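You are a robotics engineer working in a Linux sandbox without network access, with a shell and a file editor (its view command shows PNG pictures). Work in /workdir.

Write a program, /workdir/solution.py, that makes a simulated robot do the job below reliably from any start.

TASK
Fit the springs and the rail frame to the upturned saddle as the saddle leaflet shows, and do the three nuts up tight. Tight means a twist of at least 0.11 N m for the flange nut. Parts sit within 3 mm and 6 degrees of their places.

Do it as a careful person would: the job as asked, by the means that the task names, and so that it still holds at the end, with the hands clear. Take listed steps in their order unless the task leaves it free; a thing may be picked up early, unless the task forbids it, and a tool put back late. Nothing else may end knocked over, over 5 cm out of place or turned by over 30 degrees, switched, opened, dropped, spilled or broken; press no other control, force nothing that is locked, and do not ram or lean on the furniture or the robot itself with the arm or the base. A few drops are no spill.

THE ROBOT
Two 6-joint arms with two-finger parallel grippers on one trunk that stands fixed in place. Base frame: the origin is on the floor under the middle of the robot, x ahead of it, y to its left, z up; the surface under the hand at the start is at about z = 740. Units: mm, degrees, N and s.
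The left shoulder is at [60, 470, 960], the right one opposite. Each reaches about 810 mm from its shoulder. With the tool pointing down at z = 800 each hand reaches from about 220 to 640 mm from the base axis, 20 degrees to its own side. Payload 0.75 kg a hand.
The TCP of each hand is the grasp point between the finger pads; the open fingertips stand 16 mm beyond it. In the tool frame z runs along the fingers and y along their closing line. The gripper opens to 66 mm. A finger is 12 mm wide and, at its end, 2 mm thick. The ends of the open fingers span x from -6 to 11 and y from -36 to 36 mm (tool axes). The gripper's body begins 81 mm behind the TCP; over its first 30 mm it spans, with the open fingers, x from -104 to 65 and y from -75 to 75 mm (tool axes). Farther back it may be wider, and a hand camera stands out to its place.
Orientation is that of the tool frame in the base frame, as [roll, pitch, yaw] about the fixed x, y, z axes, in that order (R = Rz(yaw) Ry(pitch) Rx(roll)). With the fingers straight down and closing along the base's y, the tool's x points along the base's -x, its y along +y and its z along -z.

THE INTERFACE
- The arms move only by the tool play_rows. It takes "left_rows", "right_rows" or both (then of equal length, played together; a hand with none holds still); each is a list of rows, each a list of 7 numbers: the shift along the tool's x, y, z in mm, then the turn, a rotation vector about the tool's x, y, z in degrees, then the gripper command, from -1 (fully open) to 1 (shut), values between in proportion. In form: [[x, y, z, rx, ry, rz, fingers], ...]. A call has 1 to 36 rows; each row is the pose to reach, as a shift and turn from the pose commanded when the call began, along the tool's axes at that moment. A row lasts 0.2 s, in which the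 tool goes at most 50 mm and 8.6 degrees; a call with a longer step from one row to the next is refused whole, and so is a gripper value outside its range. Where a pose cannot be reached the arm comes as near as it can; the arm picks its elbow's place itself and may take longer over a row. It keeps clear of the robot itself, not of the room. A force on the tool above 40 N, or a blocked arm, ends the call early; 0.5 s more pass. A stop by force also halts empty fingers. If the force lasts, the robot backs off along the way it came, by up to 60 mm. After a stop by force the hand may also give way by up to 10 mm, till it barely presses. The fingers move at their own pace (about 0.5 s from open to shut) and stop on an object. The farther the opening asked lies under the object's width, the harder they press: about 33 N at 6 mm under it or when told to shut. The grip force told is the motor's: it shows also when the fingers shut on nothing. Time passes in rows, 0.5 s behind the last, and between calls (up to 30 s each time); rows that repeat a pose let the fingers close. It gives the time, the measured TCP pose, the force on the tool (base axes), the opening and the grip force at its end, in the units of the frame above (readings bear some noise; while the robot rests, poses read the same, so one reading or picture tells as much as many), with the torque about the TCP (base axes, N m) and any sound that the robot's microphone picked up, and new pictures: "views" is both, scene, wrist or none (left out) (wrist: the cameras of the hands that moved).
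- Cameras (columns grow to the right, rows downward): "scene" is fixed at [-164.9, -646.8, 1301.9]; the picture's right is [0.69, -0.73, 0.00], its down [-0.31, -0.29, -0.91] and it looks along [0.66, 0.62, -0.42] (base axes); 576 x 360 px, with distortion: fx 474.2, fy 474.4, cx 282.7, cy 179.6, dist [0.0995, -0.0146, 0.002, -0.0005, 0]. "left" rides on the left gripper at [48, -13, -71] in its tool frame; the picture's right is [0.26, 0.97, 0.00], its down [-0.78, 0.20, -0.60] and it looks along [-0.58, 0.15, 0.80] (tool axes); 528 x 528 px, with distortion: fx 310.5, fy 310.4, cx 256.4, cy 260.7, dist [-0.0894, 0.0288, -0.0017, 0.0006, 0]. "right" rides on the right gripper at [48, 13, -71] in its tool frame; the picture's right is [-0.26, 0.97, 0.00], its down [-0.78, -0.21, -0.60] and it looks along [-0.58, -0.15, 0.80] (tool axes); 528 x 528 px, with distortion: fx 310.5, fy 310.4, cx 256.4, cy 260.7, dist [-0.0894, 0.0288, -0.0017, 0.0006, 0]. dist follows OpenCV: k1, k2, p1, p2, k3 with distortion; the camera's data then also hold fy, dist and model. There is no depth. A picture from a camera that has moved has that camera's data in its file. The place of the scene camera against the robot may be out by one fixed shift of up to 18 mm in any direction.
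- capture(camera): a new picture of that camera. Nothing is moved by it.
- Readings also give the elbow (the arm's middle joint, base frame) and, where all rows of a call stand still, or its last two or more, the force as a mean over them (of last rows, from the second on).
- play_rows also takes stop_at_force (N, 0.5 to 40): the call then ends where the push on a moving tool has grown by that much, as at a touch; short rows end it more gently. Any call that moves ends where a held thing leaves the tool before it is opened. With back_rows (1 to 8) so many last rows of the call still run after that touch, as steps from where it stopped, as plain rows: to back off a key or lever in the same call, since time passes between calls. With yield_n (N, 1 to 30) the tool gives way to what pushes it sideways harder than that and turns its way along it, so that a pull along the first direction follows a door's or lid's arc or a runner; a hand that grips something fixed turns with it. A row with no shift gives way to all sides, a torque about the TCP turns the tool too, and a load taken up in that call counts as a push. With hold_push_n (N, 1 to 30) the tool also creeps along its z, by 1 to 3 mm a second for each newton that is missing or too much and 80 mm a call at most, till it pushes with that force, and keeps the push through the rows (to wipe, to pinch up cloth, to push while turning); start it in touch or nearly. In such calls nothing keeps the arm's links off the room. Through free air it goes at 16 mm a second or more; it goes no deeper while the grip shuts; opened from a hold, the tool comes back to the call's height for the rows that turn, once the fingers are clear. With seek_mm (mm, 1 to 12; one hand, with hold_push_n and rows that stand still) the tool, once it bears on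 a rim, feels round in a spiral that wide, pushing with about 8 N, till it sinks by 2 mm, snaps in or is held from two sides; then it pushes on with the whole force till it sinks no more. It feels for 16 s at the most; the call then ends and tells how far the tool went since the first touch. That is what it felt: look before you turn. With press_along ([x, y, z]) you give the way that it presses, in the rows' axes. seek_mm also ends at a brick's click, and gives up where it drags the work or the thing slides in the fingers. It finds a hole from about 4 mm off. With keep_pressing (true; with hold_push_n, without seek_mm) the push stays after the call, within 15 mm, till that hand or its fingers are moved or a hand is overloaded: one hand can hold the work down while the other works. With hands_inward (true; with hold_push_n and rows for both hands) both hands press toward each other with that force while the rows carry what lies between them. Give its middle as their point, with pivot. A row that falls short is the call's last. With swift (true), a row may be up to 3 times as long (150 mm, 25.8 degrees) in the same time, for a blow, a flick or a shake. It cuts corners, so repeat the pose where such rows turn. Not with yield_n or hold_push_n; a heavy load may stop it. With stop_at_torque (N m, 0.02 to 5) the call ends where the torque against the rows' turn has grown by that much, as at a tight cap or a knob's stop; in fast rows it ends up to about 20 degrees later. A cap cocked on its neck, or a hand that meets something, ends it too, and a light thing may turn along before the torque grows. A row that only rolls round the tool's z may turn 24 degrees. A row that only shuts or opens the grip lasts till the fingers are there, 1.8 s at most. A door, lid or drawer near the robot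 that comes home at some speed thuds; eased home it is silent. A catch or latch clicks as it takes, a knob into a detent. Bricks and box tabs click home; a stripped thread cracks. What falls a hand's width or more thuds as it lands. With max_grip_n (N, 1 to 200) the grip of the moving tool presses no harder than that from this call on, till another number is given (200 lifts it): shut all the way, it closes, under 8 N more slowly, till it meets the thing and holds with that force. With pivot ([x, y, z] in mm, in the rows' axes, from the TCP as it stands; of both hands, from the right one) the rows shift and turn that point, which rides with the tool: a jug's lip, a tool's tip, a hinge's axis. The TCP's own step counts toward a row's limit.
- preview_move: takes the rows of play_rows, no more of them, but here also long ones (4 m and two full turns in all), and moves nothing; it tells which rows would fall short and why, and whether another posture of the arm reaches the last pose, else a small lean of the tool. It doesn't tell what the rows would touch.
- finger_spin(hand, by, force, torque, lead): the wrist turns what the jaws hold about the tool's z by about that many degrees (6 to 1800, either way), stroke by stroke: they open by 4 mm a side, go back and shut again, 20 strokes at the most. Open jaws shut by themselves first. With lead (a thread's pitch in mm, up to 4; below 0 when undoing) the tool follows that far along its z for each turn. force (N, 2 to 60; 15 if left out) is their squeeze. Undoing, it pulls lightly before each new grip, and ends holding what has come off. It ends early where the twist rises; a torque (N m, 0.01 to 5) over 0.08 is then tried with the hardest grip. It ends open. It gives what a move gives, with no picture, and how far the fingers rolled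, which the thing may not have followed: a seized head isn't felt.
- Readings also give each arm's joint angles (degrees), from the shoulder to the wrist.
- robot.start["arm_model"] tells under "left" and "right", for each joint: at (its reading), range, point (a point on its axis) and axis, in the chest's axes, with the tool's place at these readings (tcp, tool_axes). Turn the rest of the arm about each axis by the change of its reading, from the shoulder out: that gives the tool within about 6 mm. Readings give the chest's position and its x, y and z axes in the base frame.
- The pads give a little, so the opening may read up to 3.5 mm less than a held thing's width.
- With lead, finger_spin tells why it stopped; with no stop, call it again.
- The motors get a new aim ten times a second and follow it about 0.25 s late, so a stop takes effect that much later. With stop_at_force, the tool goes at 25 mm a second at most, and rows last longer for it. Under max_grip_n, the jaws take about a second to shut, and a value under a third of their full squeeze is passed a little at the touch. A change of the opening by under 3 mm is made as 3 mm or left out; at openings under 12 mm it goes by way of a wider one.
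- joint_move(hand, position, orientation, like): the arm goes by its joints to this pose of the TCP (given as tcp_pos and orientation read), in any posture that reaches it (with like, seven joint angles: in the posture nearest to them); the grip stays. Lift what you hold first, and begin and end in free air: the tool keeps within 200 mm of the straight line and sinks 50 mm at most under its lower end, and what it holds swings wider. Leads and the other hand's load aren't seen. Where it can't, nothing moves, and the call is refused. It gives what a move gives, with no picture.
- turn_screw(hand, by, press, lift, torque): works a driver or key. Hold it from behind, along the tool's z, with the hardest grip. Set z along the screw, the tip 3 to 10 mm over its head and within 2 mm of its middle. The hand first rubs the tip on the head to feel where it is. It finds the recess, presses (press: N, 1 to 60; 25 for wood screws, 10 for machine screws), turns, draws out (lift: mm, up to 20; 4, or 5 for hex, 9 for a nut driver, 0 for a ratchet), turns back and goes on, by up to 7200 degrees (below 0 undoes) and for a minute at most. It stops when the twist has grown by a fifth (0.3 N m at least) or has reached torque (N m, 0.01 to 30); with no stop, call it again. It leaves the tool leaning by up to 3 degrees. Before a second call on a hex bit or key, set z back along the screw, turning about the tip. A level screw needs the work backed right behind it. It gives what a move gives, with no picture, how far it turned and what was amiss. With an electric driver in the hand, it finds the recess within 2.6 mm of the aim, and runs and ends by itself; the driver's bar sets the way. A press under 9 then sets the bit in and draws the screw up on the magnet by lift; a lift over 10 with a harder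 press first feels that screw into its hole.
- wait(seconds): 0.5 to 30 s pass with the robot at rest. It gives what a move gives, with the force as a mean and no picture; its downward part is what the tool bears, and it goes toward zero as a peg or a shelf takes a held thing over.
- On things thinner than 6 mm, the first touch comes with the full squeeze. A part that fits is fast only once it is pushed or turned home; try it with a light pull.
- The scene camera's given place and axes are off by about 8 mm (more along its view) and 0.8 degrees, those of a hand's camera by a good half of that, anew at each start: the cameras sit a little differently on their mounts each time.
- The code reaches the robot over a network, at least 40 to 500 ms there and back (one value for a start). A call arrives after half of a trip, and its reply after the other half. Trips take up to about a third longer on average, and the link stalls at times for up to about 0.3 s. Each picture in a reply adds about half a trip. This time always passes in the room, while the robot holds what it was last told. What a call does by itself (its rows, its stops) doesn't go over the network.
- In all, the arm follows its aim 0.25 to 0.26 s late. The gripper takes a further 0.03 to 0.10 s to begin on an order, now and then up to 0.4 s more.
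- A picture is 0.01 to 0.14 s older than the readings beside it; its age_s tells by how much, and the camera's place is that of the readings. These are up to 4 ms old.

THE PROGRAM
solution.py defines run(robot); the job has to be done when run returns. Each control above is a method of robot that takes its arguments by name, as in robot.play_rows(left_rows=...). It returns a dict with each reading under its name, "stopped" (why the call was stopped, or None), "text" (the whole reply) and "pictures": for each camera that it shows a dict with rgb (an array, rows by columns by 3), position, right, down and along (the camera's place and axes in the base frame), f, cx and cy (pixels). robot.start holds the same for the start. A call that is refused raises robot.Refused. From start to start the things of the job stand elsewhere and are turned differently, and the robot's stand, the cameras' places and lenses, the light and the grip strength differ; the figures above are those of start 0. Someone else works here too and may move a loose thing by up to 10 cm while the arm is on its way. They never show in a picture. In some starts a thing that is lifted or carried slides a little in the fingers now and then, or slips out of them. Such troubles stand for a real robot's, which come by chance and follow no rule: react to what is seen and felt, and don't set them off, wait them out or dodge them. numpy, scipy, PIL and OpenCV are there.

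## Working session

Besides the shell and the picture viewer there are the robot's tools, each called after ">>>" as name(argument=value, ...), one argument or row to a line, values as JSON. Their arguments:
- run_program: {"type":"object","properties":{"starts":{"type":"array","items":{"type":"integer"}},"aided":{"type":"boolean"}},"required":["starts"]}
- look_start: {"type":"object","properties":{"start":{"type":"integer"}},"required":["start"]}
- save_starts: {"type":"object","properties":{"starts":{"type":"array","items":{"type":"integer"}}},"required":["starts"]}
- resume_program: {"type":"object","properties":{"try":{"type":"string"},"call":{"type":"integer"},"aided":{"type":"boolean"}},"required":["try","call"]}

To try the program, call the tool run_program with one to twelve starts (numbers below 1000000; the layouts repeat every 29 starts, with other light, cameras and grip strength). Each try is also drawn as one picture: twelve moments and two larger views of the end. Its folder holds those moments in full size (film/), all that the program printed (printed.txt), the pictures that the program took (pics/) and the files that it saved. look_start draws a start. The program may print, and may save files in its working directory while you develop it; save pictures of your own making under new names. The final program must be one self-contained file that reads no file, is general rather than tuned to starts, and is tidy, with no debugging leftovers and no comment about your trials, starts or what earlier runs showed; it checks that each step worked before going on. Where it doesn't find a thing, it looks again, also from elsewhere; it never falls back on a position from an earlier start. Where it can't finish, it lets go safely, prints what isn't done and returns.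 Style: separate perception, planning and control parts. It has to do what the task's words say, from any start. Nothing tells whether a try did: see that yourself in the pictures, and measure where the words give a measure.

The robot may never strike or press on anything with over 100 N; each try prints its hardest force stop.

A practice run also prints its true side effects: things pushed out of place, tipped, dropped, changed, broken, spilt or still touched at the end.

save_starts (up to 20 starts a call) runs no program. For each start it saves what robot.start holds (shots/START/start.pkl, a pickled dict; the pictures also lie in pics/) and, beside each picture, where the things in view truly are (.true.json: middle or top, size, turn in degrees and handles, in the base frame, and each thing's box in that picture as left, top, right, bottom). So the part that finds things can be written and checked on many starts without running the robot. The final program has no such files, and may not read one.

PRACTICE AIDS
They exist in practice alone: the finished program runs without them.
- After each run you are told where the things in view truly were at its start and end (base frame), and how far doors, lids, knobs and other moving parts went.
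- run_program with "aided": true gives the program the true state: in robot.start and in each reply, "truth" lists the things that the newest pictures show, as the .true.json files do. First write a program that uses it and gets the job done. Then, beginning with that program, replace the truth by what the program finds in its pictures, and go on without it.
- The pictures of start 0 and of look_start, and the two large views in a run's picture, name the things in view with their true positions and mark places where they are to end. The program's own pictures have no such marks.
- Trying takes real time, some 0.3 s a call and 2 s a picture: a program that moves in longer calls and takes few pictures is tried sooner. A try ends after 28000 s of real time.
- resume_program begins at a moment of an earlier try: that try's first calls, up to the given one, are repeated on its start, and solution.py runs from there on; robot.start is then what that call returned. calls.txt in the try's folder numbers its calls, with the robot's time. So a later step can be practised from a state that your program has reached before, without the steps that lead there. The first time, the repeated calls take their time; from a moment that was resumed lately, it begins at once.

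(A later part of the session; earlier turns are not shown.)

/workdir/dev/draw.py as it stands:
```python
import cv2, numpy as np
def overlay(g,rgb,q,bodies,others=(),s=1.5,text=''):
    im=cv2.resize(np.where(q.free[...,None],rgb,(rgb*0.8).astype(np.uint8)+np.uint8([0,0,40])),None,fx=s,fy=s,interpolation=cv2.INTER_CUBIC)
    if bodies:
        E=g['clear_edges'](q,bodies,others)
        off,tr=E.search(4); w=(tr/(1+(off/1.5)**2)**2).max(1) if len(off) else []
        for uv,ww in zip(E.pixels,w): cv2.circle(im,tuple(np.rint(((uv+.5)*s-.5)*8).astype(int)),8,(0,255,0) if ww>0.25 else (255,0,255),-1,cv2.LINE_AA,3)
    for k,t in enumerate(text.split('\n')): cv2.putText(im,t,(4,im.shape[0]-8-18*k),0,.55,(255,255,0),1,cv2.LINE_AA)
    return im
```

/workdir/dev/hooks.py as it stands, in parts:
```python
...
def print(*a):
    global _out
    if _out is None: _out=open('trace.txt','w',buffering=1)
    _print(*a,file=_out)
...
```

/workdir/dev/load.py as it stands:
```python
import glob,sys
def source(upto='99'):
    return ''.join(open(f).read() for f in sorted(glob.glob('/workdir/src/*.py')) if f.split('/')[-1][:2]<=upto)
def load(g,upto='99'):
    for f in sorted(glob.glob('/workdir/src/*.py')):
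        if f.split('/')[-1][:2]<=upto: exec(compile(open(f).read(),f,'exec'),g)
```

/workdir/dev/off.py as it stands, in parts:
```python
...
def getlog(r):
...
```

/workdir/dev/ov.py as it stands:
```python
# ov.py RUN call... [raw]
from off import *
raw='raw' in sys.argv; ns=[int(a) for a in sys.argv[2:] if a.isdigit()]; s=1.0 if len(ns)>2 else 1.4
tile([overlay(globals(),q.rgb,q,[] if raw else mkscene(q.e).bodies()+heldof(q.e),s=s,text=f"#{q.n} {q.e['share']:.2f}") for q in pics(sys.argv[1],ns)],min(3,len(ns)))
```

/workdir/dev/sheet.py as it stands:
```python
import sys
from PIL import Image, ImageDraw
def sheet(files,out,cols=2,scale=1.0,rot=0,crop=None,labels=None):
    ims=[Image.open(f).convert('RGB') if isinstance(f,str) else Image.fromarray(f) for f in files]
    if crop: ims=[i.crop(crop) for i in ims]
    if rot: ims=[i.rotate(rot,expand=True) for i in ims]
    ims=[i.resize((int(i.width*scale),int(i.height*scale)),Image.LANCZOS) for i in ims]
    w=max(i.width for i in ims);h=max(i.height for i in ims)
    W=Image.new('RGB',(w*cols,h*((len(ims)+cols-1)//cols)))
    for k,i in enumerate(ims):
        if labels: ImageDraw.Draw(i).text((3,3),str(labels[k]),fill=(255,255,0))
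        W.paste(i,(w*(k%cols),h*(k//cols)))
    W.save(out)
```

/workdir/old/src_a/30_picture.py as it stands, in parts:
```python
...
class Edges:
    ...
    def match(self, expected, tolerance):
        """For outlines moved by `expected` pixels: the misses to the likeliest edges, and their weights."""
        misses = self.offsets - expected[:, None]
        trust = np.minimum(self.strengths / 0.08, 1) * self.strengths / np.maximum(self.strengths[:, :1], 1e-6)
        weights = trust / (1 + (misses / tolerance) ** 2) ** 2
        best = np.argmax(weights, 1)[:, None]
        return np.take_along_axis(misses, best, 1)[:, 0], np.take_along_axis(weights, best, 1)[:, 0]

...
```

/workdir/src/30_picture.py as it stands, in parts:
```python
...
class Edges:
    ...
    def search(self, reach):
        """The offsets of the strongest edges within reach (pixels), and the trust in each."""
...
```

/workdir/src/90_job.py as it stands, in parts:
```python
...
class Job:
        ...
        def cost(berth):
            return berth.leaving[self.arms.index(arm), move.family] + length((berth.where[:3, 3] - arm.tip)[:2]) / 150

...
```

View /workdir/tmp/a.png

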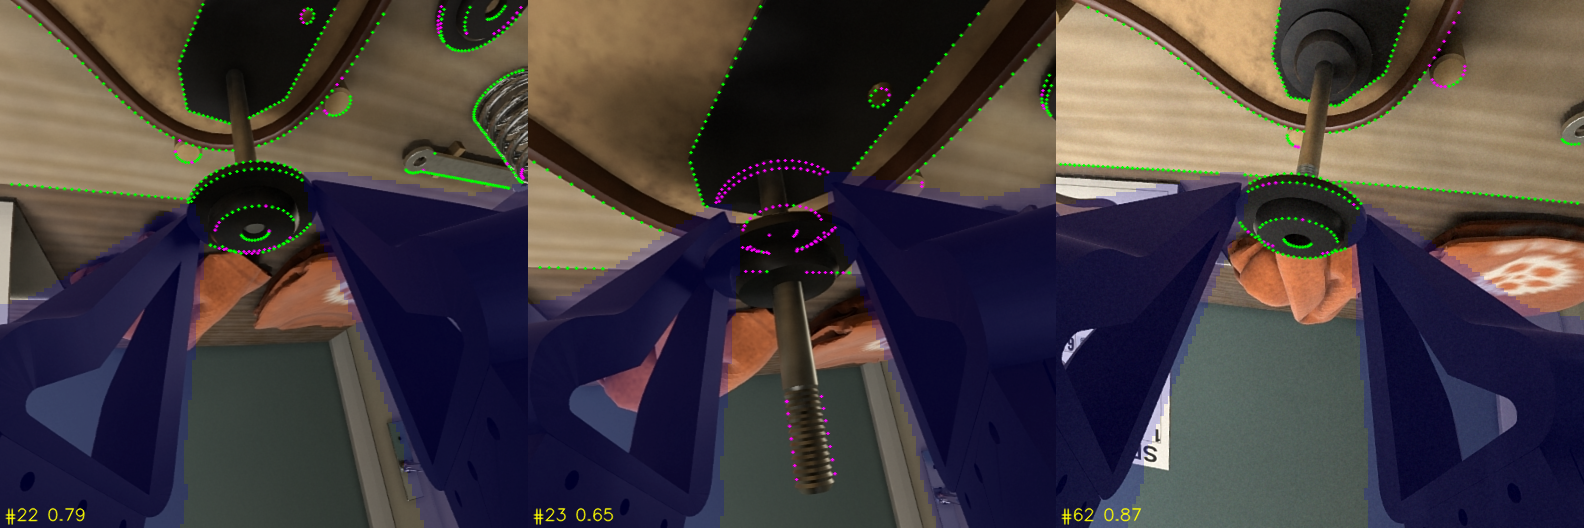

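```bash
cd /workdir && sed -n '84,150p' runs/020_start3/trace.txt | cut -c1-170 | grep -v "fit(_find" ; sed -n '335,352p' runs/020_start3/trace.txt | cut -c1-200
```

```text
PLAN lower spring cup left cost 0.0+1.5 pitch 0->0 yaw -30->-30 from [-95.0 189.6 8.0] to [-84.5 79.3 28.0]
  l c28 t102 rt165 tip [-95.9 189.2 60.5] err [-0.4 -0.3 1.0 -0.1 0.0 -0.1] q [-33 -58 99 -4 47 -5] F [-4 3 -0] tw -0.03 op 66.0
  see#28 left share 0.79 n 567 d [0.5 0.8 -0.3 0.0 0.1 -0.0] |u| 1.6 sd [0.15 0.18 0.21] saddle [0.4 -0.5 -0.1]
    fit(pin_down) #28 share 0.87 n 113 d [0.2 -0.1 -0.4 -0.5 -1.1 0.0] at [-94.8 189.5 7.6] tilt [-1.1 0.5]
    fit(_resight) #28 share 0.84 n 115 d [0.0 0.0 0.0 0.0 0.0 0.0] at [-95.0 189.6 8.0] tilt [-0.0 -0.0]
  l c29 t105 rt168 tip [-95.9 191.4 23.6] err [-0.8 1.8 1.6 0.1 0.1 0.1] q [-33 -54 100 -4 41 -5] F [-3 3 0] tw 0.03 op 54.0
  see#29 left share 0.73 n 428 d [0.2 0.0 -0.2 -0.0 -0.0 0.1] |u| 1.0 sd [0.10 0.14 0.17] saddle [0.3 -0.3 -0.1]
    fit(pin_down) #29 share 0.74 n 116 d [0.2 -0.0 -0.2 -0.3 -0.5 -0.0] at [-94.9 189.6 7.8] tilt [-0.5 0.3]
    fit(_resight) #29 share 0.73 n 116 d [0.0 -0.0 0.0 0.0 0.0 0.0] at [-94.9 189.6 8.0] tilt [-0.0 0.0]
  l c30 t108 rt170 tip [-93.7 189.2 5.0] err [1.3 -0.3 0.5 0.1 0.0 0.1] q [-33 -51 100 -4 39 -5] F [0 0 -3] tw 0.01 op 54.0
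  set_opening 0 c31 t110 rt171 -> 40.8 gf 26.4
  l c32 t112 rt174 tip [-92.4 188.5 35.8] err [1.2 -0.5 0.7 -0.1 -0.3 -0.0] q [-33 -55 99 -4 43 -5] F [2 -1 -1] tw -0.03 op 40.8
  see#32 left share 0.79 n 239 d [0.1 0.1 0.3 0.0 -0.0 0.0] |u| 0.7 sd [0.19 0.33 0.31] saddle [0.2 -0.4 -0.2]
    IN HAND hold [0.8 0.2 0.6 0.2 -0.5 0.2]
  l c33 t116 rt177 tip [-85.2 79.0 128.3] err [-1.0 0.5 1.1 0.1 0.1 0.2] q [-44 -52 73 -4 67 -16] F [-7 7 -2] tw 0.05 op 40.8
  _thread (np.float64(84.2),)
  _align (np.float64(88.7), 1.0)
  l c34 t118 rt180 tip [-83.5 78.4 113.4] err [0.4 -0.3 -0.3 -0.1 -0.1 0.0] q [-44 -51 74 -4 65 -16] F [3 -1 0] tw 0.01 op 40.8
  see#34 left share 0.75 n 358 d [-0.4 -0.1 -0.5 -0.0 0.1 -0.1] |u| 1.6 sd [0.31 0.31 0.30] saddle [0.6 -0.4 -0.1]
    IN HAND hold [0.9 0.2 0.6 0.1 -0.5 0.2] miss [0.4 0.4 -87.8 -0.0 0.0 0.1]
  l c35 t121 rt186 tip [-80.4 74.9 109.0] err [2.8 -3.6 8.8 -0.8 -0.8 -0.1] q [-44 -50 74 -4 63 -16] F [5 -6 9] tw -0.02 op 40.8
  see#35 left share 0.75 n 344 d [-0.1 -0.1 0.2 -0.0 0.0 0.0] |u| 0.7 sd [0.26 0.28 0.27] saddle [0.9 -0.7 -0.1]
    IN HAND hold [0.8 0.3 0.6 0.1 1.2 0.3] miss [-2.7 3.5 -84.1 -0.1 -0.6 0.1]
  l c36 t123 rt189 tip [-79.2 73.3 114.5] err [1.3 -1.5 -1.7 0.0 -0.0 0.1] q [-44 -50 73 -4 64 -16] F [2 -1 -2] tw 0.02 op 40.8
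  _align (np.float64(88.7), 1.0)
  l c37 t125 rt191 tip [-83.6 78.0 112.8] err [-0.4 -0.3 -1.1 -0.0 0.1 -0.1] q [-44 -52 75 -3 63 -16] F [-0 -0 -2] tw 0.01 op 40.8
  see#37 left share 0.75 n 352 d [0.1 0.1 -0.2 0.0 0.0 -0.0] |u| 0.6 sd [0.25 0.28 0.28] saddle [0.9 -0.5 -0.1]
    IN HAND hold [0.8 0.3 0.6 0.1 1.3 0.3] miss [0.1 0.2 -87.5 -0.0 -0.2 0.1]
  l c38 t128 rt198 tip [-80.5 75.2 108.9] err [2.6 -3.0 8.7 -0.7 -0.5 -0.2] q [-44 -51 76 -3 61 -16] F [2 -2 9] tw -0.05 op 40.8
  see#38 left share 0.73 n 342 d [-0.1 0.1 0.4 0.0 0.0 0.0] |u| 0.9 sd [0.23 0.25 0.26] saddle [1.0 -0.7 -0.2]
    IN HAND hold [0.8 0.3 0.6 0.1 2.0 0.3] miss [-2.4 3.0 -84.2 0.4 -0.1 0.2]
   c39 TEXT {'hold_push_n': 4, 'seek_mm': 3, 'press_along': [0.049719717826807903, 0.08513675997799994, 0.9951279725541188], 'views': 'wrist'} stopped in row 3 (left hand
  see#39 left share 0.74 n 324 d [0.5 0.0 -0.3 0.0 -0.0 0.1] |u| 1.4 sd [0.23 0.25 0.25] saddle [0.8 -0.5 -0.1]
    IN HAND hold [0.8 0.3 0.6 0.1 2.0 0.3] miss [-6.3 7.8 -75.6 1.5 0.8 -0.3]
  _lower (4.0,)
  l c40 t149 rt254 tip [-80.5 73.1 33.3] err [2.6 -5.0 8.2 -0.8 -0.8 -0.1] q [-44 -44 80 -3 49 -17] F [4 -4 7] tw -0.05 op 39.6
  see#40 left share 0.72 n 169 d [0.3 0.4 0.1 0.1 0.0 -0.0] |u| 1.2 sd [0.15 0.20 0.22] saddle [0.2 0.3 -0.1]
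    IN HAND hold [0.8 0.3 0.6 0.1 2.0 0.3] miss [-3.6 5.6 -8.3 0.7 0.8 0.1]
  l c41 t152 rt261 tip [-80.9 72.5 31.7] err [2.7 -6.4 10.7 -1.1 -1.0 -0.4] q [-44 -44 80 -3 48 -17] F [-1 -0 9] tw -0.06 op 39.6
  see#41 left share 0.72 n 169 d [0.2 0.0 -0.1 0.0 0.0 0.0] |u| 0.7 sd [0.14 0.19 0.19] saddle [0.2 0.3 -0.0]
    IN HAND hold [0.8 0.3 0.6 0.1 2.0 0.3] miss [-3.2 6.5 -6.5 1.1 1.0 0.4]
  _let_go ()
  l c42 t154 rt266 tip [-80.8 72.7 31.9] err [-0.1 0.1 0.3 0.0 0.1 0.1] q [-44 -44 80 -3 48 -17] F [0 0 -2] tw 0.00 op 39.6
  set_opening 54.0 c43 t155 rt268 -> 53.6 gf 0.1
  l c44 t157 rt270 tip [-82.6 74.2 63.0] err [-1.3 1.2 -3.1 0.5 0.3 0.3] q [-44 -48 79 -3 53 -17] F [6 -6 -3] tw 0.02 op 53.6
  jump l c45 t158 rt270 tip [-82.8 74.2 63.1] err [-0.1 -0.0 0.1 -0.0 0.0 -0.1]
  see#46 left share 0.56 n 461 d [-0.1 -0.1 -0.1 0.0 -0.0 -0.0] |u| 0.5 sd [0.17 0.22 0.22] saddle [0.1 0.1 -0.2]
    fit(check_seat) #46 share 0.17 n 87 d [-2.3 1.9 -1.0 0.5 0.0 0.0] at [-86.9 81.8 22.2] tilt [0.0 -0.5]
STEP fit large spring on the far stud c46 t159 rt272
PLAN large spring left cost 0.2+0.9 pitch 15->15 yaw -28->-135 from [-160.5 389.9 -9.6] to [35.4 79.9 26.3]
  l c47 t166 rt279 tip [-164.2 384.4 79.9] err [0.3 -1.7 0.7 -0.1 0.1 -0.1] q [-14 -74 121 10 52 4] F [0 -1 -1] tw -0.02 op 65.6
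    IN HAND hold [-1.1 0.2 -0.8 0.3 1.0 -0.0] miss [-0.3 -0.4 -23.3 -0.5 -0.5 -0.0]
  _lower (4.0,)
  l c98 t306 rt475 tip [-85.4 80.5 81.7] err [0.6 -0.1 0.3 -0.1 -0.2 -0.0] q [-44 -50 78 -3 57 -1] F [4 -5 1] tw -0.00 op 39.6
  see#98 left share 0.66 n 348 d [-0.0 0.1 0.2 -0.0 -0.0 0.0] |u| 0.5 sd [0.19 0.23 0.20] saddle [0.3 0.3 0.2]
    fit(_find_in_hand) #98 share 0.57 n 65 d [0.1 -0.2 -0.0 -0.4 -0.8 -0.0] at [-84.8 79.9 80.8] tilt [-1.5 0.8]
    fit(_find_in_hand) #98 share 0.56 n 66 d [0.6 -0.6 -0.9 -1.8 -2.6 0.1] at [-84.4 79.5 79.9] tilt [-3.3 2.2]
    IN HAND hold [-0.8 0.0 -0.9 -0.2 -0.4 -0.0] miss [-0.2 0.1 -0.6 0.8 1.5 -0.0]
  _let_go ()
  l c99 t308 rt477 tip [-85.4 80.5 81.9] err [-0.0 -0.0 -0.0 -0.1 -0.1 -0.0] q [-44 -50 79 -3 57 -1] F [-1 1 -2] tw -0.04 op 39.6
  set_opening 54.0 c100 t309 rt478 -> 53.6 gf 0.1
  l c101 t312 rt480 tip [-85.5 81.1 115.3] err [-0.1 0.6 -1.8 0.0 -0.0 0.1] q [-44 -53 77 -3 62 -1] F [4 -5 -1] tw 0.02 op 53.6
  see#101 left share 0.60 n 646 d [-0.1 0.1 -0.2 0.0 0.1 -0.0] |u| 0.8 sd [0.21 0.25 0.22] saddle [0.0 0.7 0.2]
    fit(check_seat) #101 share 0.41 n 93 d [-0.0 0.3 -1.1 0.4 0.3 0.0] at [-85.3 80.8 79.1] tilt [0.3 -0.4]
STEP fit nose spring on the nose stud c101 t312 rt480
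  l c102 t318 rt486 tip [-170.5 318.5 242.6] err [1.8 0.1 -2.2 0.3 0.4 0.0] q [-19 -96 107 -3 77 -21] F [6 -3 1] tw 0.02 op 53.6
PLAN nose spring right cost 0.1+0.2 pitch 79->10 yaw 108->50 from [-160.0 -29.4 6.9] to [-24.6 -89.4 22.7]
  r c103 t324 rt490 tip [-180.9 -33.3 155.2] err [-0.7 -4.0 92.5 1.1 1.3 -2.0] q [87 -35 73 -84 77 -13] F [-1 1 3] tw -0.05 op 66.0 STOPPED
SAY c103 t324 rt490 Setback: the right arm was stopped on its way.
```

```bash
cd /workdir && python3 dev/ov.py 020_3 34 35 38 39 40 46; cd dev; python3 - <<'EOF'
from off import *
for e in getlog('020_3'):
    if e['kind']=='call' and e['call'] in (103,115,188): print(e['reply']['text'][:500].replace('\n',' | '), len(e['args'].get('right_rows',[])))
EOF
```

```text
time: 323.5 | left_tcp_pos: [310.3, 372.3, 1007.2] | left_orientation: [-176.1, 0.7, -176.7] | left_force: [2.4, -1.3, 0.5] | left_torque: [0.02, 0.11, 0.02] | left_opening: 53.6 | left_grasp_force: 0.0 | left_joint angles: [18.8, -17.5, 0.0, 118.6, 3.5, 76.8, 21.4] | left_elbow: [29.1, 480.8, 1264.1] | right_tcp_pos: [284.0, 26.4, 904.5] | right_orientation: [-109.0, -48.2, -72.7] | right_force: [-0.8, 0.6, 3.4] | right_torque: [-0.01, -0.07, -0.3] | right_opening: 66.0 | right_grasp_force: 0.1 | right_joint angles: [86.5,  33
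time: 378.5 | left_tcp_pos: [317.5, 395.9, 967.8] | left_orientation: [-176.6, -3.0, 168.6] | left_force: [-0.5, 0.3, -0.3] | left_torque: [0.05, 0.11, -0.04] | left_opening: 53.6 | left_grasp_force: 0.0 | left_joint angles: [13.5, -12.2, 0.0, 121.5, 3.6, 73.7, 1.0] | left_elbow: [55.2, 471.1, 1265.9] | right_tcp_pos: [286.0, 22.4, 907.2] | right_orientation: [-107.5, -48.8, -70.0] | right_force: [-0.7, 1.2, 2.3] | right_torque: [-0.02, -0.1, -0.31] | right_opening: 66.0 | right_grasp_force: 0.1 | right_joint angles: [86.2,  30
time: 709.4 | left_tcp_pos: [283.8, 42.7, 897.2] | left_orientation: [129.4, -56.9, 36.4] | left_force: [-0.9, -6.3, 3.7] | left_torque: [0.21, 1.16, 0.16] | left_opening: 65.6 | left_grasp_force: 0.1 | left_joint angles: [82.8, 26.0, 0.0, 116.2, -97.9, 58.1, -13.6] | left_elbow: [83.0, 286.0, 1203.1] | left hand out of reach, approached as far as the arm can: row 29 (row 29: the arm would meet the robot's body; short by 7.0 mm and 2.0 degrees) | right_tcp_pos: [302.5, -379.7, 1005.2] | right_orientation: [179.9, -0. 0
```

View /workdir/tmp/a.png

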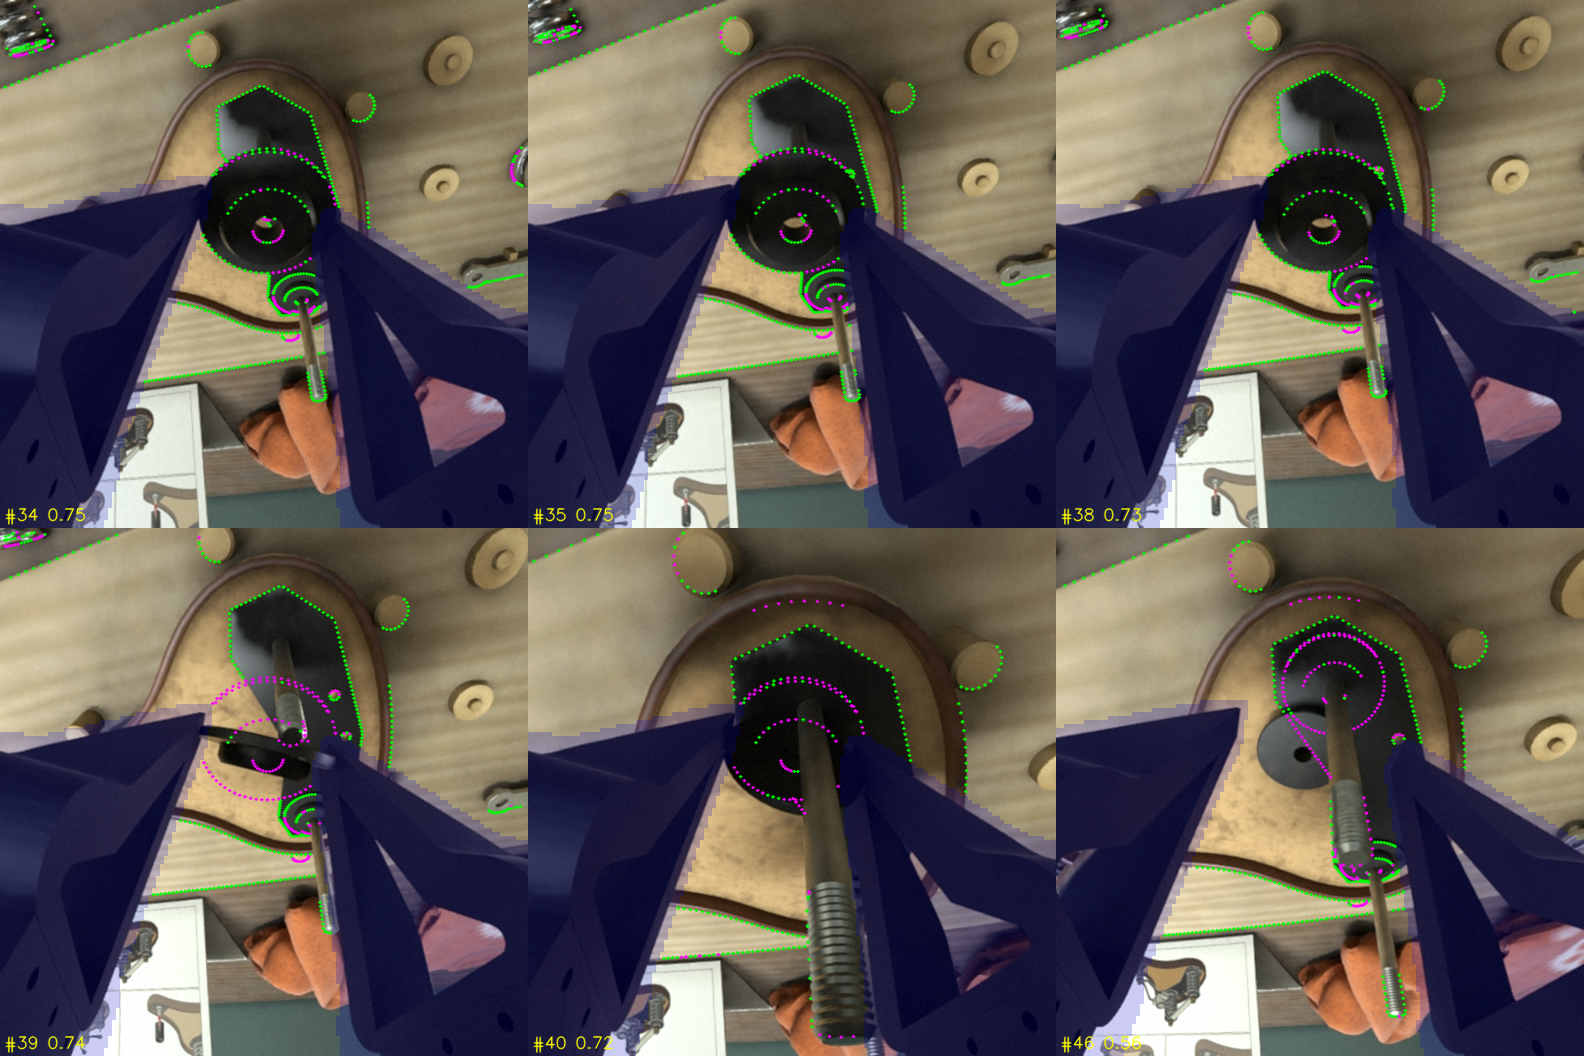

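```bash
cd /workdir/dev; python3 - <<'EOF'
from off import *
for r,cs in (('020_3',(103,115)),('020_7',(109,))):
  for e in getlog(r):
    if e['kind']=='call' and e['call'] in cs: print(r,e['call'],[l for l in e['reply']['text'].split('\n') if 'reach' in l or 'stop' in l], e['reply']['stopped'])
EOF
cat > t_thread.py <<'EOF'
import sys,re,glob,numpy as np
def vec(s): return np.array([float(x) for x in s.split()])
for d in sorted(glob.glob(f'/workdir/runs/{sys.argv[1]}*')):
    L=open(d+'/trace.txt').read().split('\n'); out=[]; gate=None
    for i,l in enumerate(L):
        if l.startswith('PLAN'): m=re.match(r'PLAN (.*) (left|right) cost.*pitch \d+->(\d+) yaw .*->(\S+) from',l); kind,side,pitch,yaw=m.groups(); gate=None
        if '_thread (' in l: gate=float(re.search(r'([\d.]+)\)?,\)',l).group(1)); ms=[]
        if gate is not None and 'miss [' in l: ms.append(vec(re.search(r'miss \[(.*)\]',l).group(1)))
        if gate is not None and ('_lower' in l or 'Setback' in l or ('_align' in l and ms)) and len(ms)>=2:
            y=np.radians(float(yaw)); R=np.array([[np.cos(y),np.sin(y)],[-np.sin(y),np.cos(y)]]); a,b=ms[-2],ms[-1]
            out.append(f"{d[-9:]} {kind[:12]:12} {side[0]} p{pitch:>2} aim(fwd,left) {-(R@a[:2])[0]:5.1f} {-(R@a[:2])[1]:5.1f} h {-a[2]-gate:4.1f} -> {-(R@b[:2])[0]:5.1f} {-(R@b[:2])[1]:5.1f} h {-b[2]-gate:5.1f} {'ok' if '_lower' in l else 'MISS'}")
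            ms=[]
            if '_align' not in l: gate=None
    print('\n'.join(o for o in out if len(sys.argv)<3 or re.search(sys.argv[2],o)))
EOF
python3 t_thread.py 020 | sort -k2,3 -s
```

```text
020_3 103 ["right hand out of reach, approached as far as the arm can: row 26 (row 26: the arm would meet the robot's body; short by 7.0 mm and 2.0 degrees)"] None
020_3 115 ["right hand out of reach, approached as far as the arm can: row 23 (row 23: the arm would meet the robot's body; short by 11.0 mm and 3.0 degrees)"] None
020_7 109 ['stopped in row 8 (left hand): the held thing left the tool; the commanded pose is now the measured one'] stopped in row 8 (left hand): the held thing left the tool; the commanded pose is now the measured one
20_start0 cross brace  l p 0 aim(fwd,left)  -0.5  -0.5 h  7.2 ->   1.4  -1.9 h  -0.3 MISS
20_start0 cross brace  l p 0 aim(fwd,left)   0.6  -0.7 h  3.6 ->   0.0   0.3 h  -8.7 ok
0_start14 cross brace  l p35 aim(fwd,left)   0.1  -0.7 h  6.9 ->  -1.3   0.6 h  -8.3 ok
0_start21 cross brace  l p45 aim(fwd,left)  -1.2  -0.5 h  4.4 ->   1.6  -3.1 h  -0.8 MISS
0_start21 cross brace  l p45 aim(fwd,left)   1.3  -2.1 h -0.9 ->   2.1  -4.6 h  -2.6 MISS
0_start21 cross brace  l p45 aim(fwd,left)  -0.4   0.2 h  3.6 ->   0.5  -1.8 h  -2.7 MISS
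0_start21 cross brace  l p45 aim(fwd,left)   0.6  -1.5 h -2.5 ->  -1.7  -1.0 h -23.3 ok
20_start7 cross brace  l p15 aim(fwd,left)  -0.4   0.1 h  2.3 ->  -1.3   0.4 h  -8.9 ok
20_start0 flange nut   l p10 aim(fwd,left)   0.7  -0.6 h  6.5 ->   3.4  -0.9 h   0.6 MISS
20_start0 flange nut   l p10 aim(fwd,left)  -0.1   0.1 h  3.5 ->  -0.8   0.6 h  -7.6 ok
20_start0 flange nut   r p25 aim(fwd,left)   0.6   0.7 h  2.5 ->   0.6  -0.1 h  -8.3 ok
20_start0 flange nut   r p10 aim(fwd,left)  -0.4   0.4 h  3.8 ->  -0.6  -0.0 h  -6.5 ok
0_start14 flange nut   r p10 aim(fwd,left)   0.1  -0.3 h  4.1 ->   0.0  -0.4 h  -7.6 ok
0_start14 flange nut   r p 0 aim(fwd,left)  -0.1   0.4 h  2.0 ->  -0.3   0.4 h  -7.8 ok
0_start14 flange nut   r p 0 aim(fwd,left)  -0.0  -0.0 h  5.5 ->  -1.4   0.4 h  -5.6 ok
0_start21 flange nut   r p15 aim(fwd,left)   0.4   0.0 h  5.9 ->  -0.5  -0.1 h  -7.0 ok
0_start21 flange nut   r p 0 aim(fwd,left)  -0.2  -0.0 h  2.3 ->  -0.9   0.3 h  -7.4 ok
0_start21 flange nut   r p 0 aim(fwd,left)  -0.6   0.2 h  4.6 ->   0.9  -0.1 h  -7.8 ok
20_start7 flange nut   l p25 aim(fwd,left)   0.4   0.7 h  5.6 ->   0.5  -0.4 h  -7.9 ok
20_start7 flange nut   r p30 aim(fwd,left)   0.4  -0.3 h  5.5 ->   5.3  -1.7 h  -0.3 MISS
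20_start7 flange nut   r p30 aim(fwd,left)   0.8   0.8 h  5.5 ->   0.9  -0.0 h  -7.9 ok
20_start7 flange nut   r p15 aim(fwd,left)   0.7  -0.2 h  3.4 ->   2.0  -0.3 h   0.8 MISS
20_start7 flange nut   r p15 aim(fwd,left)  -0.6  -0.2 h  4.5 ->  -1.1   0.4 h  -6.6 ok
20_start0 large spring l p10 aim(fwd,left)  -0.4   0.0 h  5.9 ->   1.0   0.5 h  -6.8 ok
20_start0 large spring l p15 aim(fwd,left)   0.6   0.4 h  5.3 ->   0.4   0.3 h  -6.8 ok
0_start14 large spring l p30 aim(fwd,left)   0.8   0.4 h  5.9 ->   1.8   0.8 h  -6.6 ok
0_start14 large spring l p15 aim(fwd,left)   0.3  -0.2 h  3.6 ->   1.1  -0.7 h  -6.1 ok
0_start21 large spring r p15 aim(fwd,left)  -0.6   0.1 h  5.4 ->  -0.3   0.1 h  -5.6 ok
0_start21 large spring l p20 aim(fwd,left)  -0.3  -0.7 h  4.1 ->   0.8  -0.2 h  -5.4 ok
20_start3 large spring l p15 aim(fwd,left)   0.8   0.3 h  4.5 ->   1.2   0.5 h  -6.6 ok
20_start3 large spring l p 0 aim(fwd,left)  -0.1   0.1 h  5.5 ->   4.2  -0.0 h  -0.1 MISS
20_start3 large spring l p 0 aim(fwd,left)  -0.7   0.1 h  4.9 ->   1.1  -0.1 h  -7.3 ok
20_start7 large spring l p25 aim(fwd,left)   0.2  -0.4 h  6.1 ->   0.9  -1.3 h  -5.8 ok
20_start7 large spring l p 5 aim(fwd,left)   0.8  -0.4 h  4.2 ->   1.5   0.6 h  -4.1 ok
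20_start0 lower spring l p15 aim(fwd,left)  -0.4  -0.5 h  6.4 ->   1.2  -2.0 h  -0.2 MISS
20_start0 lower spring l p15 aim(fwd,left)   1.4  -2.9 h  0.1 ->  -0.6   1.0 h -79.5 ok
20_start0 lower spring l p 0 aim(fwd,left)  -0.7   0.5 h  3.1 ->   0.2  -0.2 h  -8.6 ok
20_start1 lower spring r p25 aim(fwd,left)  -0.1   0.2 h  3.9 ->   0.7  -0.3 h  -7.3 ok
20_start1 lower spring l p30 aim(fwd,left)  -0.3  -0.5 h  5.4 ->   1.4  -0.0 h  -4.3 ok
0_start14 lower spring r p10 aim(fwd,left)  -0.3   0.1 h  4.5 ->   0.8   0.1 h  -8.5 ok
0_start14 lower spring l p15 aim(fwd,left)   0.5  -0.1 h  6.9 ->   0.3   0.4 h  -8.7 ok
0_start21 lower spring r p20 aim(fwd,left)   0.7   0.0 h  7.3 ->   0.5  -0.1 h  -6.6 ok
0_start21 lower spring l p20 aim(fwd,left)   0.6  -0.3 h  5.4 ->   0.9  -0.0 h  -2.3 MISS
0_start21 lower spring l p20 aim(fwd,left)   0.5   0.4 h  5.1 ->   0.1   0.5 h  -8.6 ok
20_start3 lower spring l p 5 aim(fwd,left)  -0.2  -0.7 h  3.1 ->   0.7   0.3 h  -8.8 ok
20_start3 lower spring l p 0 aim(fwd,left)  -0.1  -0.5 h  3.6 ->   4.1  -1.7 h  -0.1 MISS
20_start3 lower spring l p 0 aim(fwd,left)   3.6  -1.4 h  0.0 ->   9.4  -3.6 h  -8.6 ok
20_start7 lower spring l p25 aim(fwd,left)  -0.1   0.6 h -0.5 ->   0.8   0.3 h  -6.4 ok
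20_start7 lower spring l p 0 aim(fwd,left)   0.1   0.5 h  3.5 ->   0.3   0.1 h  -8.4 ok
20_start0 nose spring  r p35 aim(fwd,left)  -0.8  -0.3 h  4.9 ->   3.0  -0.2 h  -6.9 ok
0_start14 nose spring  r p 5 aim(fwd,left)   0.6  -0.3 h  5.5 ->   0.9   0.5 h  -6.4 ok
0_start21 nose spring  r p10 aim(fwd,left)  -0.3   0.2 h  5.4 ->   1.2  -0.3 h  -7.4 ok
20_start7 nose spring  l p40 aim(fwd,left)   0.2   0.4 h  6.7 ->   0.7   0.6 h   0.9 MISS
20_start7 nose spring  l p40 aim(fwd,left)   1.0  -0.5 h  4.4 ->   0.2   0.6 h  -5.2 ok
20_start0 rail frame   r p20 aim(fwd,left)   0.0  -0.1 h  2.4 ->  -0.1   0.3 h -10.7 ok
0_start14 rail frame   r p15 aim(fwd,left)  -0.4  -0.6 h  4.7 ->  -0.0  -0.5 h -10.3 ok
0_start21 rail frame   r p 0 aim(fwd,left)  -0.8   0.1 h  2.7 ->  -0.6  -0.1 h  -8.1 ok
20_start7 rail frame   r p25 aim(fwd,left)  -0.8  -0.5 h  3.3 ->   0.0   0.1 h -12.0 ok
20_start0 upper spring l p10 aim(fwd,left)   0.7   0.5 h  5.7 ->   0.6   0.5 h  -8.2 ok
20_start0 upper spring l p 0 aim(fwd,left)  -0.1   0.2 h  3.6 ->   0.4   0.3 h  -8.9 ok
0_start14 upper spring l p30 aim(fwd,left)  -0.7  -0.6 h  3.2 ->   0.4   0.2 h  -8.4 ok
0_start14 upper spring l p15 aim(fwd,left)  -0.6  -0.4 h  2.0 ->   0.7  -0.4 h  -8.4 ok
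0_start21 upper spring l p40 aim(fwd,left)   0.6  -0.7 h  1.7 ->   2.6  -1.2 h   1.1 MISS
0_start21 upper spring l p40 aim(fwd,left)   0.3  -0.1 h  0.3 ->  -0.6  -0.3 h -31.4 ok
0_start21 upper spring l p20 aim(fwd,left)  -0.4  -0.0 h  4.8 ->  -0.3   0.4 h -11.4 ok
20_start3 upper spring l p 0 aim(fwd,left)  -0.4   0.4 h  4.5 ->   0.1   0.4 h -13.0 ok
20_start3 upper spring l p 0 aim(fwd,left)   0.8  -0.1 h  5.1 ->  -0.1   0.5 h  -8.7 ok
20_start7 upper spring l p20 aim(fwd,left)  -0.7   0.0 h  2.9 ->   0.9  -0.4 h  -7.1 ok
20_start7 upper spring l p 0 aim(fwd,left)   0.6   0.1 h  3.8 ->   0.4   0.6 h  -9.9 ok
```

```bash
cd /workdir; t() { awk -v a="$2" -v b="$3" '{ if (match($0,/ c[0-9]+ /)) c=substr($0,RSTART+2,RLENGTH-3)+0; if (c>=a && c<=b) print }' runs/$1/trace.txt | cut -c1-${4:-175}; }; declare -f t > dev/t.sh; t 020_start7 103 122 | grep -v "fit(_find\|see#"; echo; t 020_start7 186 193; echo;  t 020_start7 204 220 | grep -v "see#" | grep "FOUND\|PLAN\|fit\|SAY" | head -20; echo; t 020_start21 193 200
```

```text
  set_opening 54.0 c103 t299 rt444 -> 53.6 gf 0.1
  l c104 t301 rt446 tip [-86.3 80.7 116.3] err [-0.5 0.5 -2.5 0.2 0.2 0.0] q [-42 -36 46 -6 82 -0] F [-4 3 -3] tw 0.01 op 53.6
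    fit(check_seat) #104 share 0.61 n 95 d [0.3 -0.3 -1.2 -0.0 -1.1 -0.0] at [-84.7 79.2 79.0] tilt [-1.1 0.0]
STEP fit nose spring on the nose stud c104 t301 rt447
PLAN nose spring left cost 2.4+2.0 pitch 40->40 yaw -70->-50 from [-46.7 248.2 0.0] to [-23.7 -90.1 22.7]
  l c105 t307 rt453 tip [-46.7 248.0 75.6] err [-0.5 1.7 -0.3 0.3 -0.0 0.2] q [-10 -53 98 -67 42 104] F [-2 1 0] tw -0.01 op 65.6
    fit(pin_down) #105 share 0.71 n 95 d [0.5 -1.6 -0.7 0.7 0.1 -0.0] at [-46.2 246.6 -0.7] tilt [0.1 -0.7]
    fit(_resight) #105 share 0.70 n 95 d [-0.0 0.0 0.0 0.0 0.0 0.0] at [-46.5 246.9 0.0] tilt [-0.0 -0.0]
  l c106 t310 rt456 tip [-44.9 244.7 41.1] err [0.7 -0.2 2.1 0.0 -0.2 0.0] q [-10 -48 97 -73 40 112] F [2 0 -1] tw -0.03 op 35.6
    fit(pin_down) #106 share 0.65 n 95 d [0.1 -0.3 -0.2 0.3 0.2 -0.0] at [-46.4 246.7 -0.2] tilt [0.2 -0.3]
    fit(_resight) #106 share 0.64 n 95 d [0.0 -0.0 0.0 0.0 0.0 0.0] at [-46.5 246.8 0.0] tilt [0.0 0.0]
  l c107 t313 rt458 tip [-47.6 244.6 20.0] err [-1.8 -0.2 -1.0 0.0 0.4 -0.1] q [-10 -45 97 -76 39 115] F [-4 0 -1] tw 0.04 op 35.6
  set_opening 0 c108 t314 rt459 -> 22.6 gf 33.1
   c109 TEXT {'views': 'wrist'} stopped in row 8 (left hand): the held thing left the tool; the commanded pose is now the measured one |  []
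  l c109 t316 rt462 tip [-45.1 244.1 50.4] err [1.3 0.2 -0.2 -0.1 -0.6 0.1] q [-10 -49 98 -72 40 111] F [-2 0 0] tw 0.03 op 0.0 STOPPED
SAY c109 t316 rt462 Setback: the left arm was stopped on its way.
JOB recover c109 t316 rt462
  set_opening 14.0 c110 t317 rt463 -> 14.0 gf 0.0
  l c111 t320 rt465 tip [-47.0 244.4 130.0] err [-1.8 0.4 -5.1 -0.0 0.8 -0.2] q [-10 -59 95 -59 48 93] F [4 -0 -2] tw -0.04 op 14.0
  jump l c112 t321 rt466 tip [-47.0 244.3 130.2] err [-0.0 -0.1 0.2 0.0 -0.2 -0.2]
STEP fit nose spring on the nose stud c112 t321 rt466
JOB survey c112 t321 rt466
  l c113 t325 rt469 tip [-152.8 158.7 200.1] err [-1.2 0.4 1.0 0.1 0.2 -0.1] q [-40 -56 66 -6 89 -1] F [-2 2 -1] tw 0.05 op 14.0
  l c114 t328 rt472 tip [-9.1 176.6 180.8] err [-1.3 0.9 -0.8 0.0 -0.0 0.1] q [-29 -45 51 -6 78 -2] F [-8 3 -4] tw -0.04 op 14.0
  l c115 t330 rt475 tip [12.8 326.2 192.7] err [-0.1 1.2 -1.9 0.0 -0.0 0.0] q [-13 -45 49 -6 90 -1] F [-3 1 -2] tw -0.00 op 14.0
  l c116 t333 rt477 tip [-159.0 343.9 197.9] err [1.1 0.1 -1.0 0.1 -0.1 -0.0] q [-17 -75 93 -6 80 -2] F [4 -0 -0] tw -0.02 op 14.0
  l c117 t336 rt479 tip [-242.7 364.6 242.4] err [-0.2 -0.8 -0.7 0.1 0.4 0.0] q [-19 -96 107 -6 83 -22] F [4 -2 -1] tw 0.01 op 14.0
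  r c118 t340 rt481 tip [-150.0 -94.9 201.6] err [-0.8 0.2 1.2 -0.1 -0.3 -0.1] q [50 -44 45 1 93 1] F [2 1 1] tw -0.01 op 66.0
  r c119 t343 rt484 tip [-4.9 -107.3 173.6] err [-0.6 0.6 0.3 -0.2 -0.1 0.2] q [39 -37 40 1 72 1] F [4 2 0] tw 0.01 op 66.0
  r c120 t346 rt487 tip [12.2 -264.8 197.0] err [-0.9 0.6 1.2 -0.3 0.3 0.1] q [24 -41 41 1 90 1] F [-9 -4 -4] tw 0.03 op 66.0
  r c121 t349 rt489 tip [-140.7 -321.4 200.0] err [0.5 -1.4 -0.5 -0.1 -0.3 -0.3] q [26 -71 88 1 78 1] F [0 -0 -2] tw -0.04 op 66.0
  FOUND rail frame [-37.2 -277.0 15.7] [-8 8 -93]
  FOUND cross brace [70.9 285.7 9.0] [-0 -0 90]
  FOUND nose spring [-46.0 248.0 0.0] [0 0 -0]
  FOUND flange nut [75.0 -301.4 8.5] [-1 7 -2]
  FOUND flange nut [75.9 -177.0 8.0] [-0 0 -0]
  FOUND flange nut [75.9 -239.4 8.0] [0 -0 -0]
  r c122 t364 rt512 tip [-229.3 -389.5 240.5] err [-0.6 -0.4 -1.1 -0.1 0.1 0.2] q [20 -97 108 1 78 21] F [-1 0 -3] tw 0.01 op 66.0
PLAN nose spring left cost 2.4+2.0 pitch 40->40 yaw -70->-50 from [-46.0 248.0 0.0] to [-24.5 -90.3 22.7]

  r c186 t522 rt775 tip [-133.0 -18.3 9.2] err [0.5 -0.3 0.9 -0.0 0.1 -0.0] q [53 -29 56 3 52 -6] F [-5 -7 -0] tw -0.04 op 13.2
  see#186 right share 0.58 n 127 d [-0.2 -0.2 0.0 -0.0 0.0 0.1] |u| 0.8 sd [0.62 0.58 0.34] saddle [0.8 -0.7 0.5]
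    fit(_find_in_hand) #186 share 0.87 n 28 d [0.1 -0.0 -0.1 -0.5 0.2 -0.0] at [-131.8 -17.5 0.7] tilt [0.3 0.3]
    fit(_find_in_hand) #186 share 0.89 n 29 d [-0.1 -0.4 -0.1 -4.2 2.3 -0.1] at [-131.9 -17.8 0.7] tilt [2.4 4.0]
    IN HAND hold [-0.8 -0.8 4.3 0.3 1.0 -0.2] miss [-0.2 0.5 -0.7 0.3 -0.3 -0.0]
  _let_go ()
  r c187 t524 rt777 tip [-133.2 -18.6 9.4] err [0.0 -0.1 0.2 -0.1 0.1 -0.0] q [53 -29 56 3 52 -6] F [-2 -3 -1] tw -0.04 op 13.2
  set_opening 25.0 c188 t525 rt778 -> 25.2 gf 0.0
  r c189 t528 rt780 tip [-133.7 -20.7 52.1] err [0.1 -1.2 -2.2 -0.4 -0.0 0.1] q [53 -33 55 2 58 -6] F [-0 1 -2] tw -0.00 op 25.2
  see#189 right share 0.50 n 387 d [1.1 1.1 -0.6 -0.0 -0.1 0.1] |u| 3.3 sd [0.25 0.25 0.23] saddle [0.2 -0.8 0.1]
    fit(pin_down) #189 share 0.68 n 71 d [-0.5 -0.5 -0.1 0.2 0.7 0.1] at [-132.3 -18.0 0.6] tilt [1.0 0.0]
    fit(_resight) #189 share 0.73 n 58 d [-0.1 0.0 0.0 0.0 0.0 -0.1] at [-132.1 -17.7 0.0] tilt [0.0 0.0]
  r c190 t533 rt785 tip [-230.3 -389.2 239.2] err [-0.0 -0.4 -0.6 -0.3 0.2 0.1] q [20 -97 108 1 78 22] F [-3 -0 -4] tw 0.00 op 25.2
PLAN flange nut left cost 1.0+0.5 pitch 25->25 yaw 0->-30 from [-132.1 -17.7 0.0] to [35.0 79.4 104.9]
  l c191 t538 rt789 tip [-133.4 -15.7 57.7] err [-1.3 1.8 -3.1 0.3 0.4 0.1] q [-59 -31 53 19 62 -74] F [-4 8 -2] tw 0.02 op 66.0
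  see#191 left share 0.41 n 619 d [1.2 0.1 -1.0 -0.2 0.0 0.2] |u| 2.5 sd [0.25 0.26 0.28] saddle [0.7 -1.0 0.2]
    fit(pin_down) #191 share 0.78 n 61 d [-1.3 -0.1 0.7 -1.7 0.2 -0.1] at [-133.4 -17.8 0.7] tilt [0.2 1.7]
    fit(_resight) #191 share 0.79 n 49 d [0.1 -0.1 0.0 -0.0 -0.0 0.1] at [-132.7 -17.6 0.0] tilt [-0.0 -0.0]
  l c192 t540 rt792 tip [-132.3 -17.8 17.6] err [0.6 -0.1 1.5 -0.3 0.1 0.1] q [-59 -27 54 21 58 -77] F [1 0 -1] tw 0.07 op 25.2
SAY c192 t540 rt792 Setback: the board is not where it was.
JOB recover c192 t540 rt792
  l c193 t544 rt795 tip [-133.6 -17.5 132.7] err [-1.0 0.3 -2.5 0.2 0.2 -0.1] q [-59 -36 48 17 71 -69] F [-1 1 -2] tw 0.01 op 25.2
STEP fit flange nut on the far stud c193 t544 rt795
JOB survey c193 t544 rt795

  FOUND flange nut [76.2 -177.3 8.0] [-0 -0 -3]
  FOUND flange nut [75.9 -239.4 8.0] [0 -0 -0]
  FOUND flange nut [-134.6 -14.8 8.6] [3 0 -9]
PLAN flange nut left cost 0.6+0.5 pitch 23->25 yaw -40->-44 from [-134.6 -14.8 8.6] to [35.3 80.2 104.9]
    fit(pin_down) #206 share 0.49 n 68 d [-1.7 -1.5 -2.8 -1.5 -0.2 -0.0] at [-136.3 -16.3 5.8] tilt [-0.1 -1.2]
SAY c206 t583 rt834 Setback: the flange nut is not where it was.
STEP fit flange nut on the far stud c207 t586 rt837
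  FOUND flange nut [76.0 -177.2 8.0] [0 0 1]
  FOUND flange nut [75.9 -239.4 8.0] [-0 -0 -2]

  r c193 t548 rt1012 tip [39.2 79.7 109.1] err [-0.0 -0.0 -0.1 -0.0 -0.0 -0.0] q [42 -29 37 -0 68 -1] F [13 12 5] tw -0.01 op 13.3
  set_opening 25.0 c194 t549 rt1020 -> 25.1 gf 0.1
  r c195 t552 rt1022 tip [38.9 80.2 140.6] err [-0.1 0.5 -3.5 0.0 0.3 0.2] q [42 -30 32 0 74 -1] F [14 13 1] tw 0.02 op 25.1
  see#195 right share 0.63 n 381 d [-0.2 -0.0 0.1 -0.1 0.0 -0.0] |u| 0.6 sd [0.31 0.34 0.27] saddle [0.7 -1.2 -1.1]
    fit(check_seat) #195 share 0.75 n 67 d [1.7 0.9 -1.8 1.4 0.3 -0.9] at [38.8 78.6 103.1] tilt [0.3 -1.4]
STEP fit flange nut on the near stud c195 t552 rt1022
PLAN flange nut right cost 0.0+0.0 pitch 12->0 yaw 34->59 from [75.5 -177.8 6.5] to [-82.8 80.0 104.9]
  r c196 t556 rt1026 tip [77.9 -177.4 64.2] err [2.4 -0.4 -0.6 0.1 -0.0 0.1] q [22 -32 50 -12 78 -9] F [11 5 -0] tw 0.03 op 66.0
  see#196 right share 0.52 n 233 d [0.1 -0.0 0.1 0.0 -0.1 -0.1] |u| 0.6 sd [0.24 0.39 0.38] saddle [0.7 -1.2 -1.1]
    fit(pin_down) #196 share 0.52 n 82 d [2.3 0.2 -0.9 0.9 -2.1 1.8] at [77.8 -177.6 5.6] tilt [-1.7 11.0]
  r c197 t558 rt1029 tip [76.6 -177.7 23.3] err [-1.0 -0.8 0.5 0.1 0.1 0.2] q [22 -30 56 -13 68 -9] F [-8 -3 -0] tw -0.05 op 25.4
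  see#197 right share 0.57 n 153 d [0.1 0.6 -0.1 0.1 -0.1 -0.2] |u| 1.3 sd [0.21 0.31 0.30] saddle [0.7 -1.2 -1.1]
    fit(pin_down) #197 share 0.54 n 62 d [-1.7 0.6 -0.1 -0.2 0.0 -0.1] at [76.1 -177.1 5.5] tilt [-1.7 11.2]
  r c198 t560 rt1031 tip [76.8 -177.3 8.9] err [0.8 -0.9 0.0 0.3 0.0 -0.1] q [22 -29 56 -13 67 -8] F [10 4 -2] tw -0.03 op 25.4
  set_opening 0 c199 t562 rt1032 -> 16.4 gf 26.1
SAY c199 t562 rt1032 Setback: the flange nut is not held rightly.
JOB recover c199 t562 rt1032
  set_opening 30.4 c200 t563 rt1033 -> 30.4 gf 0.1
```

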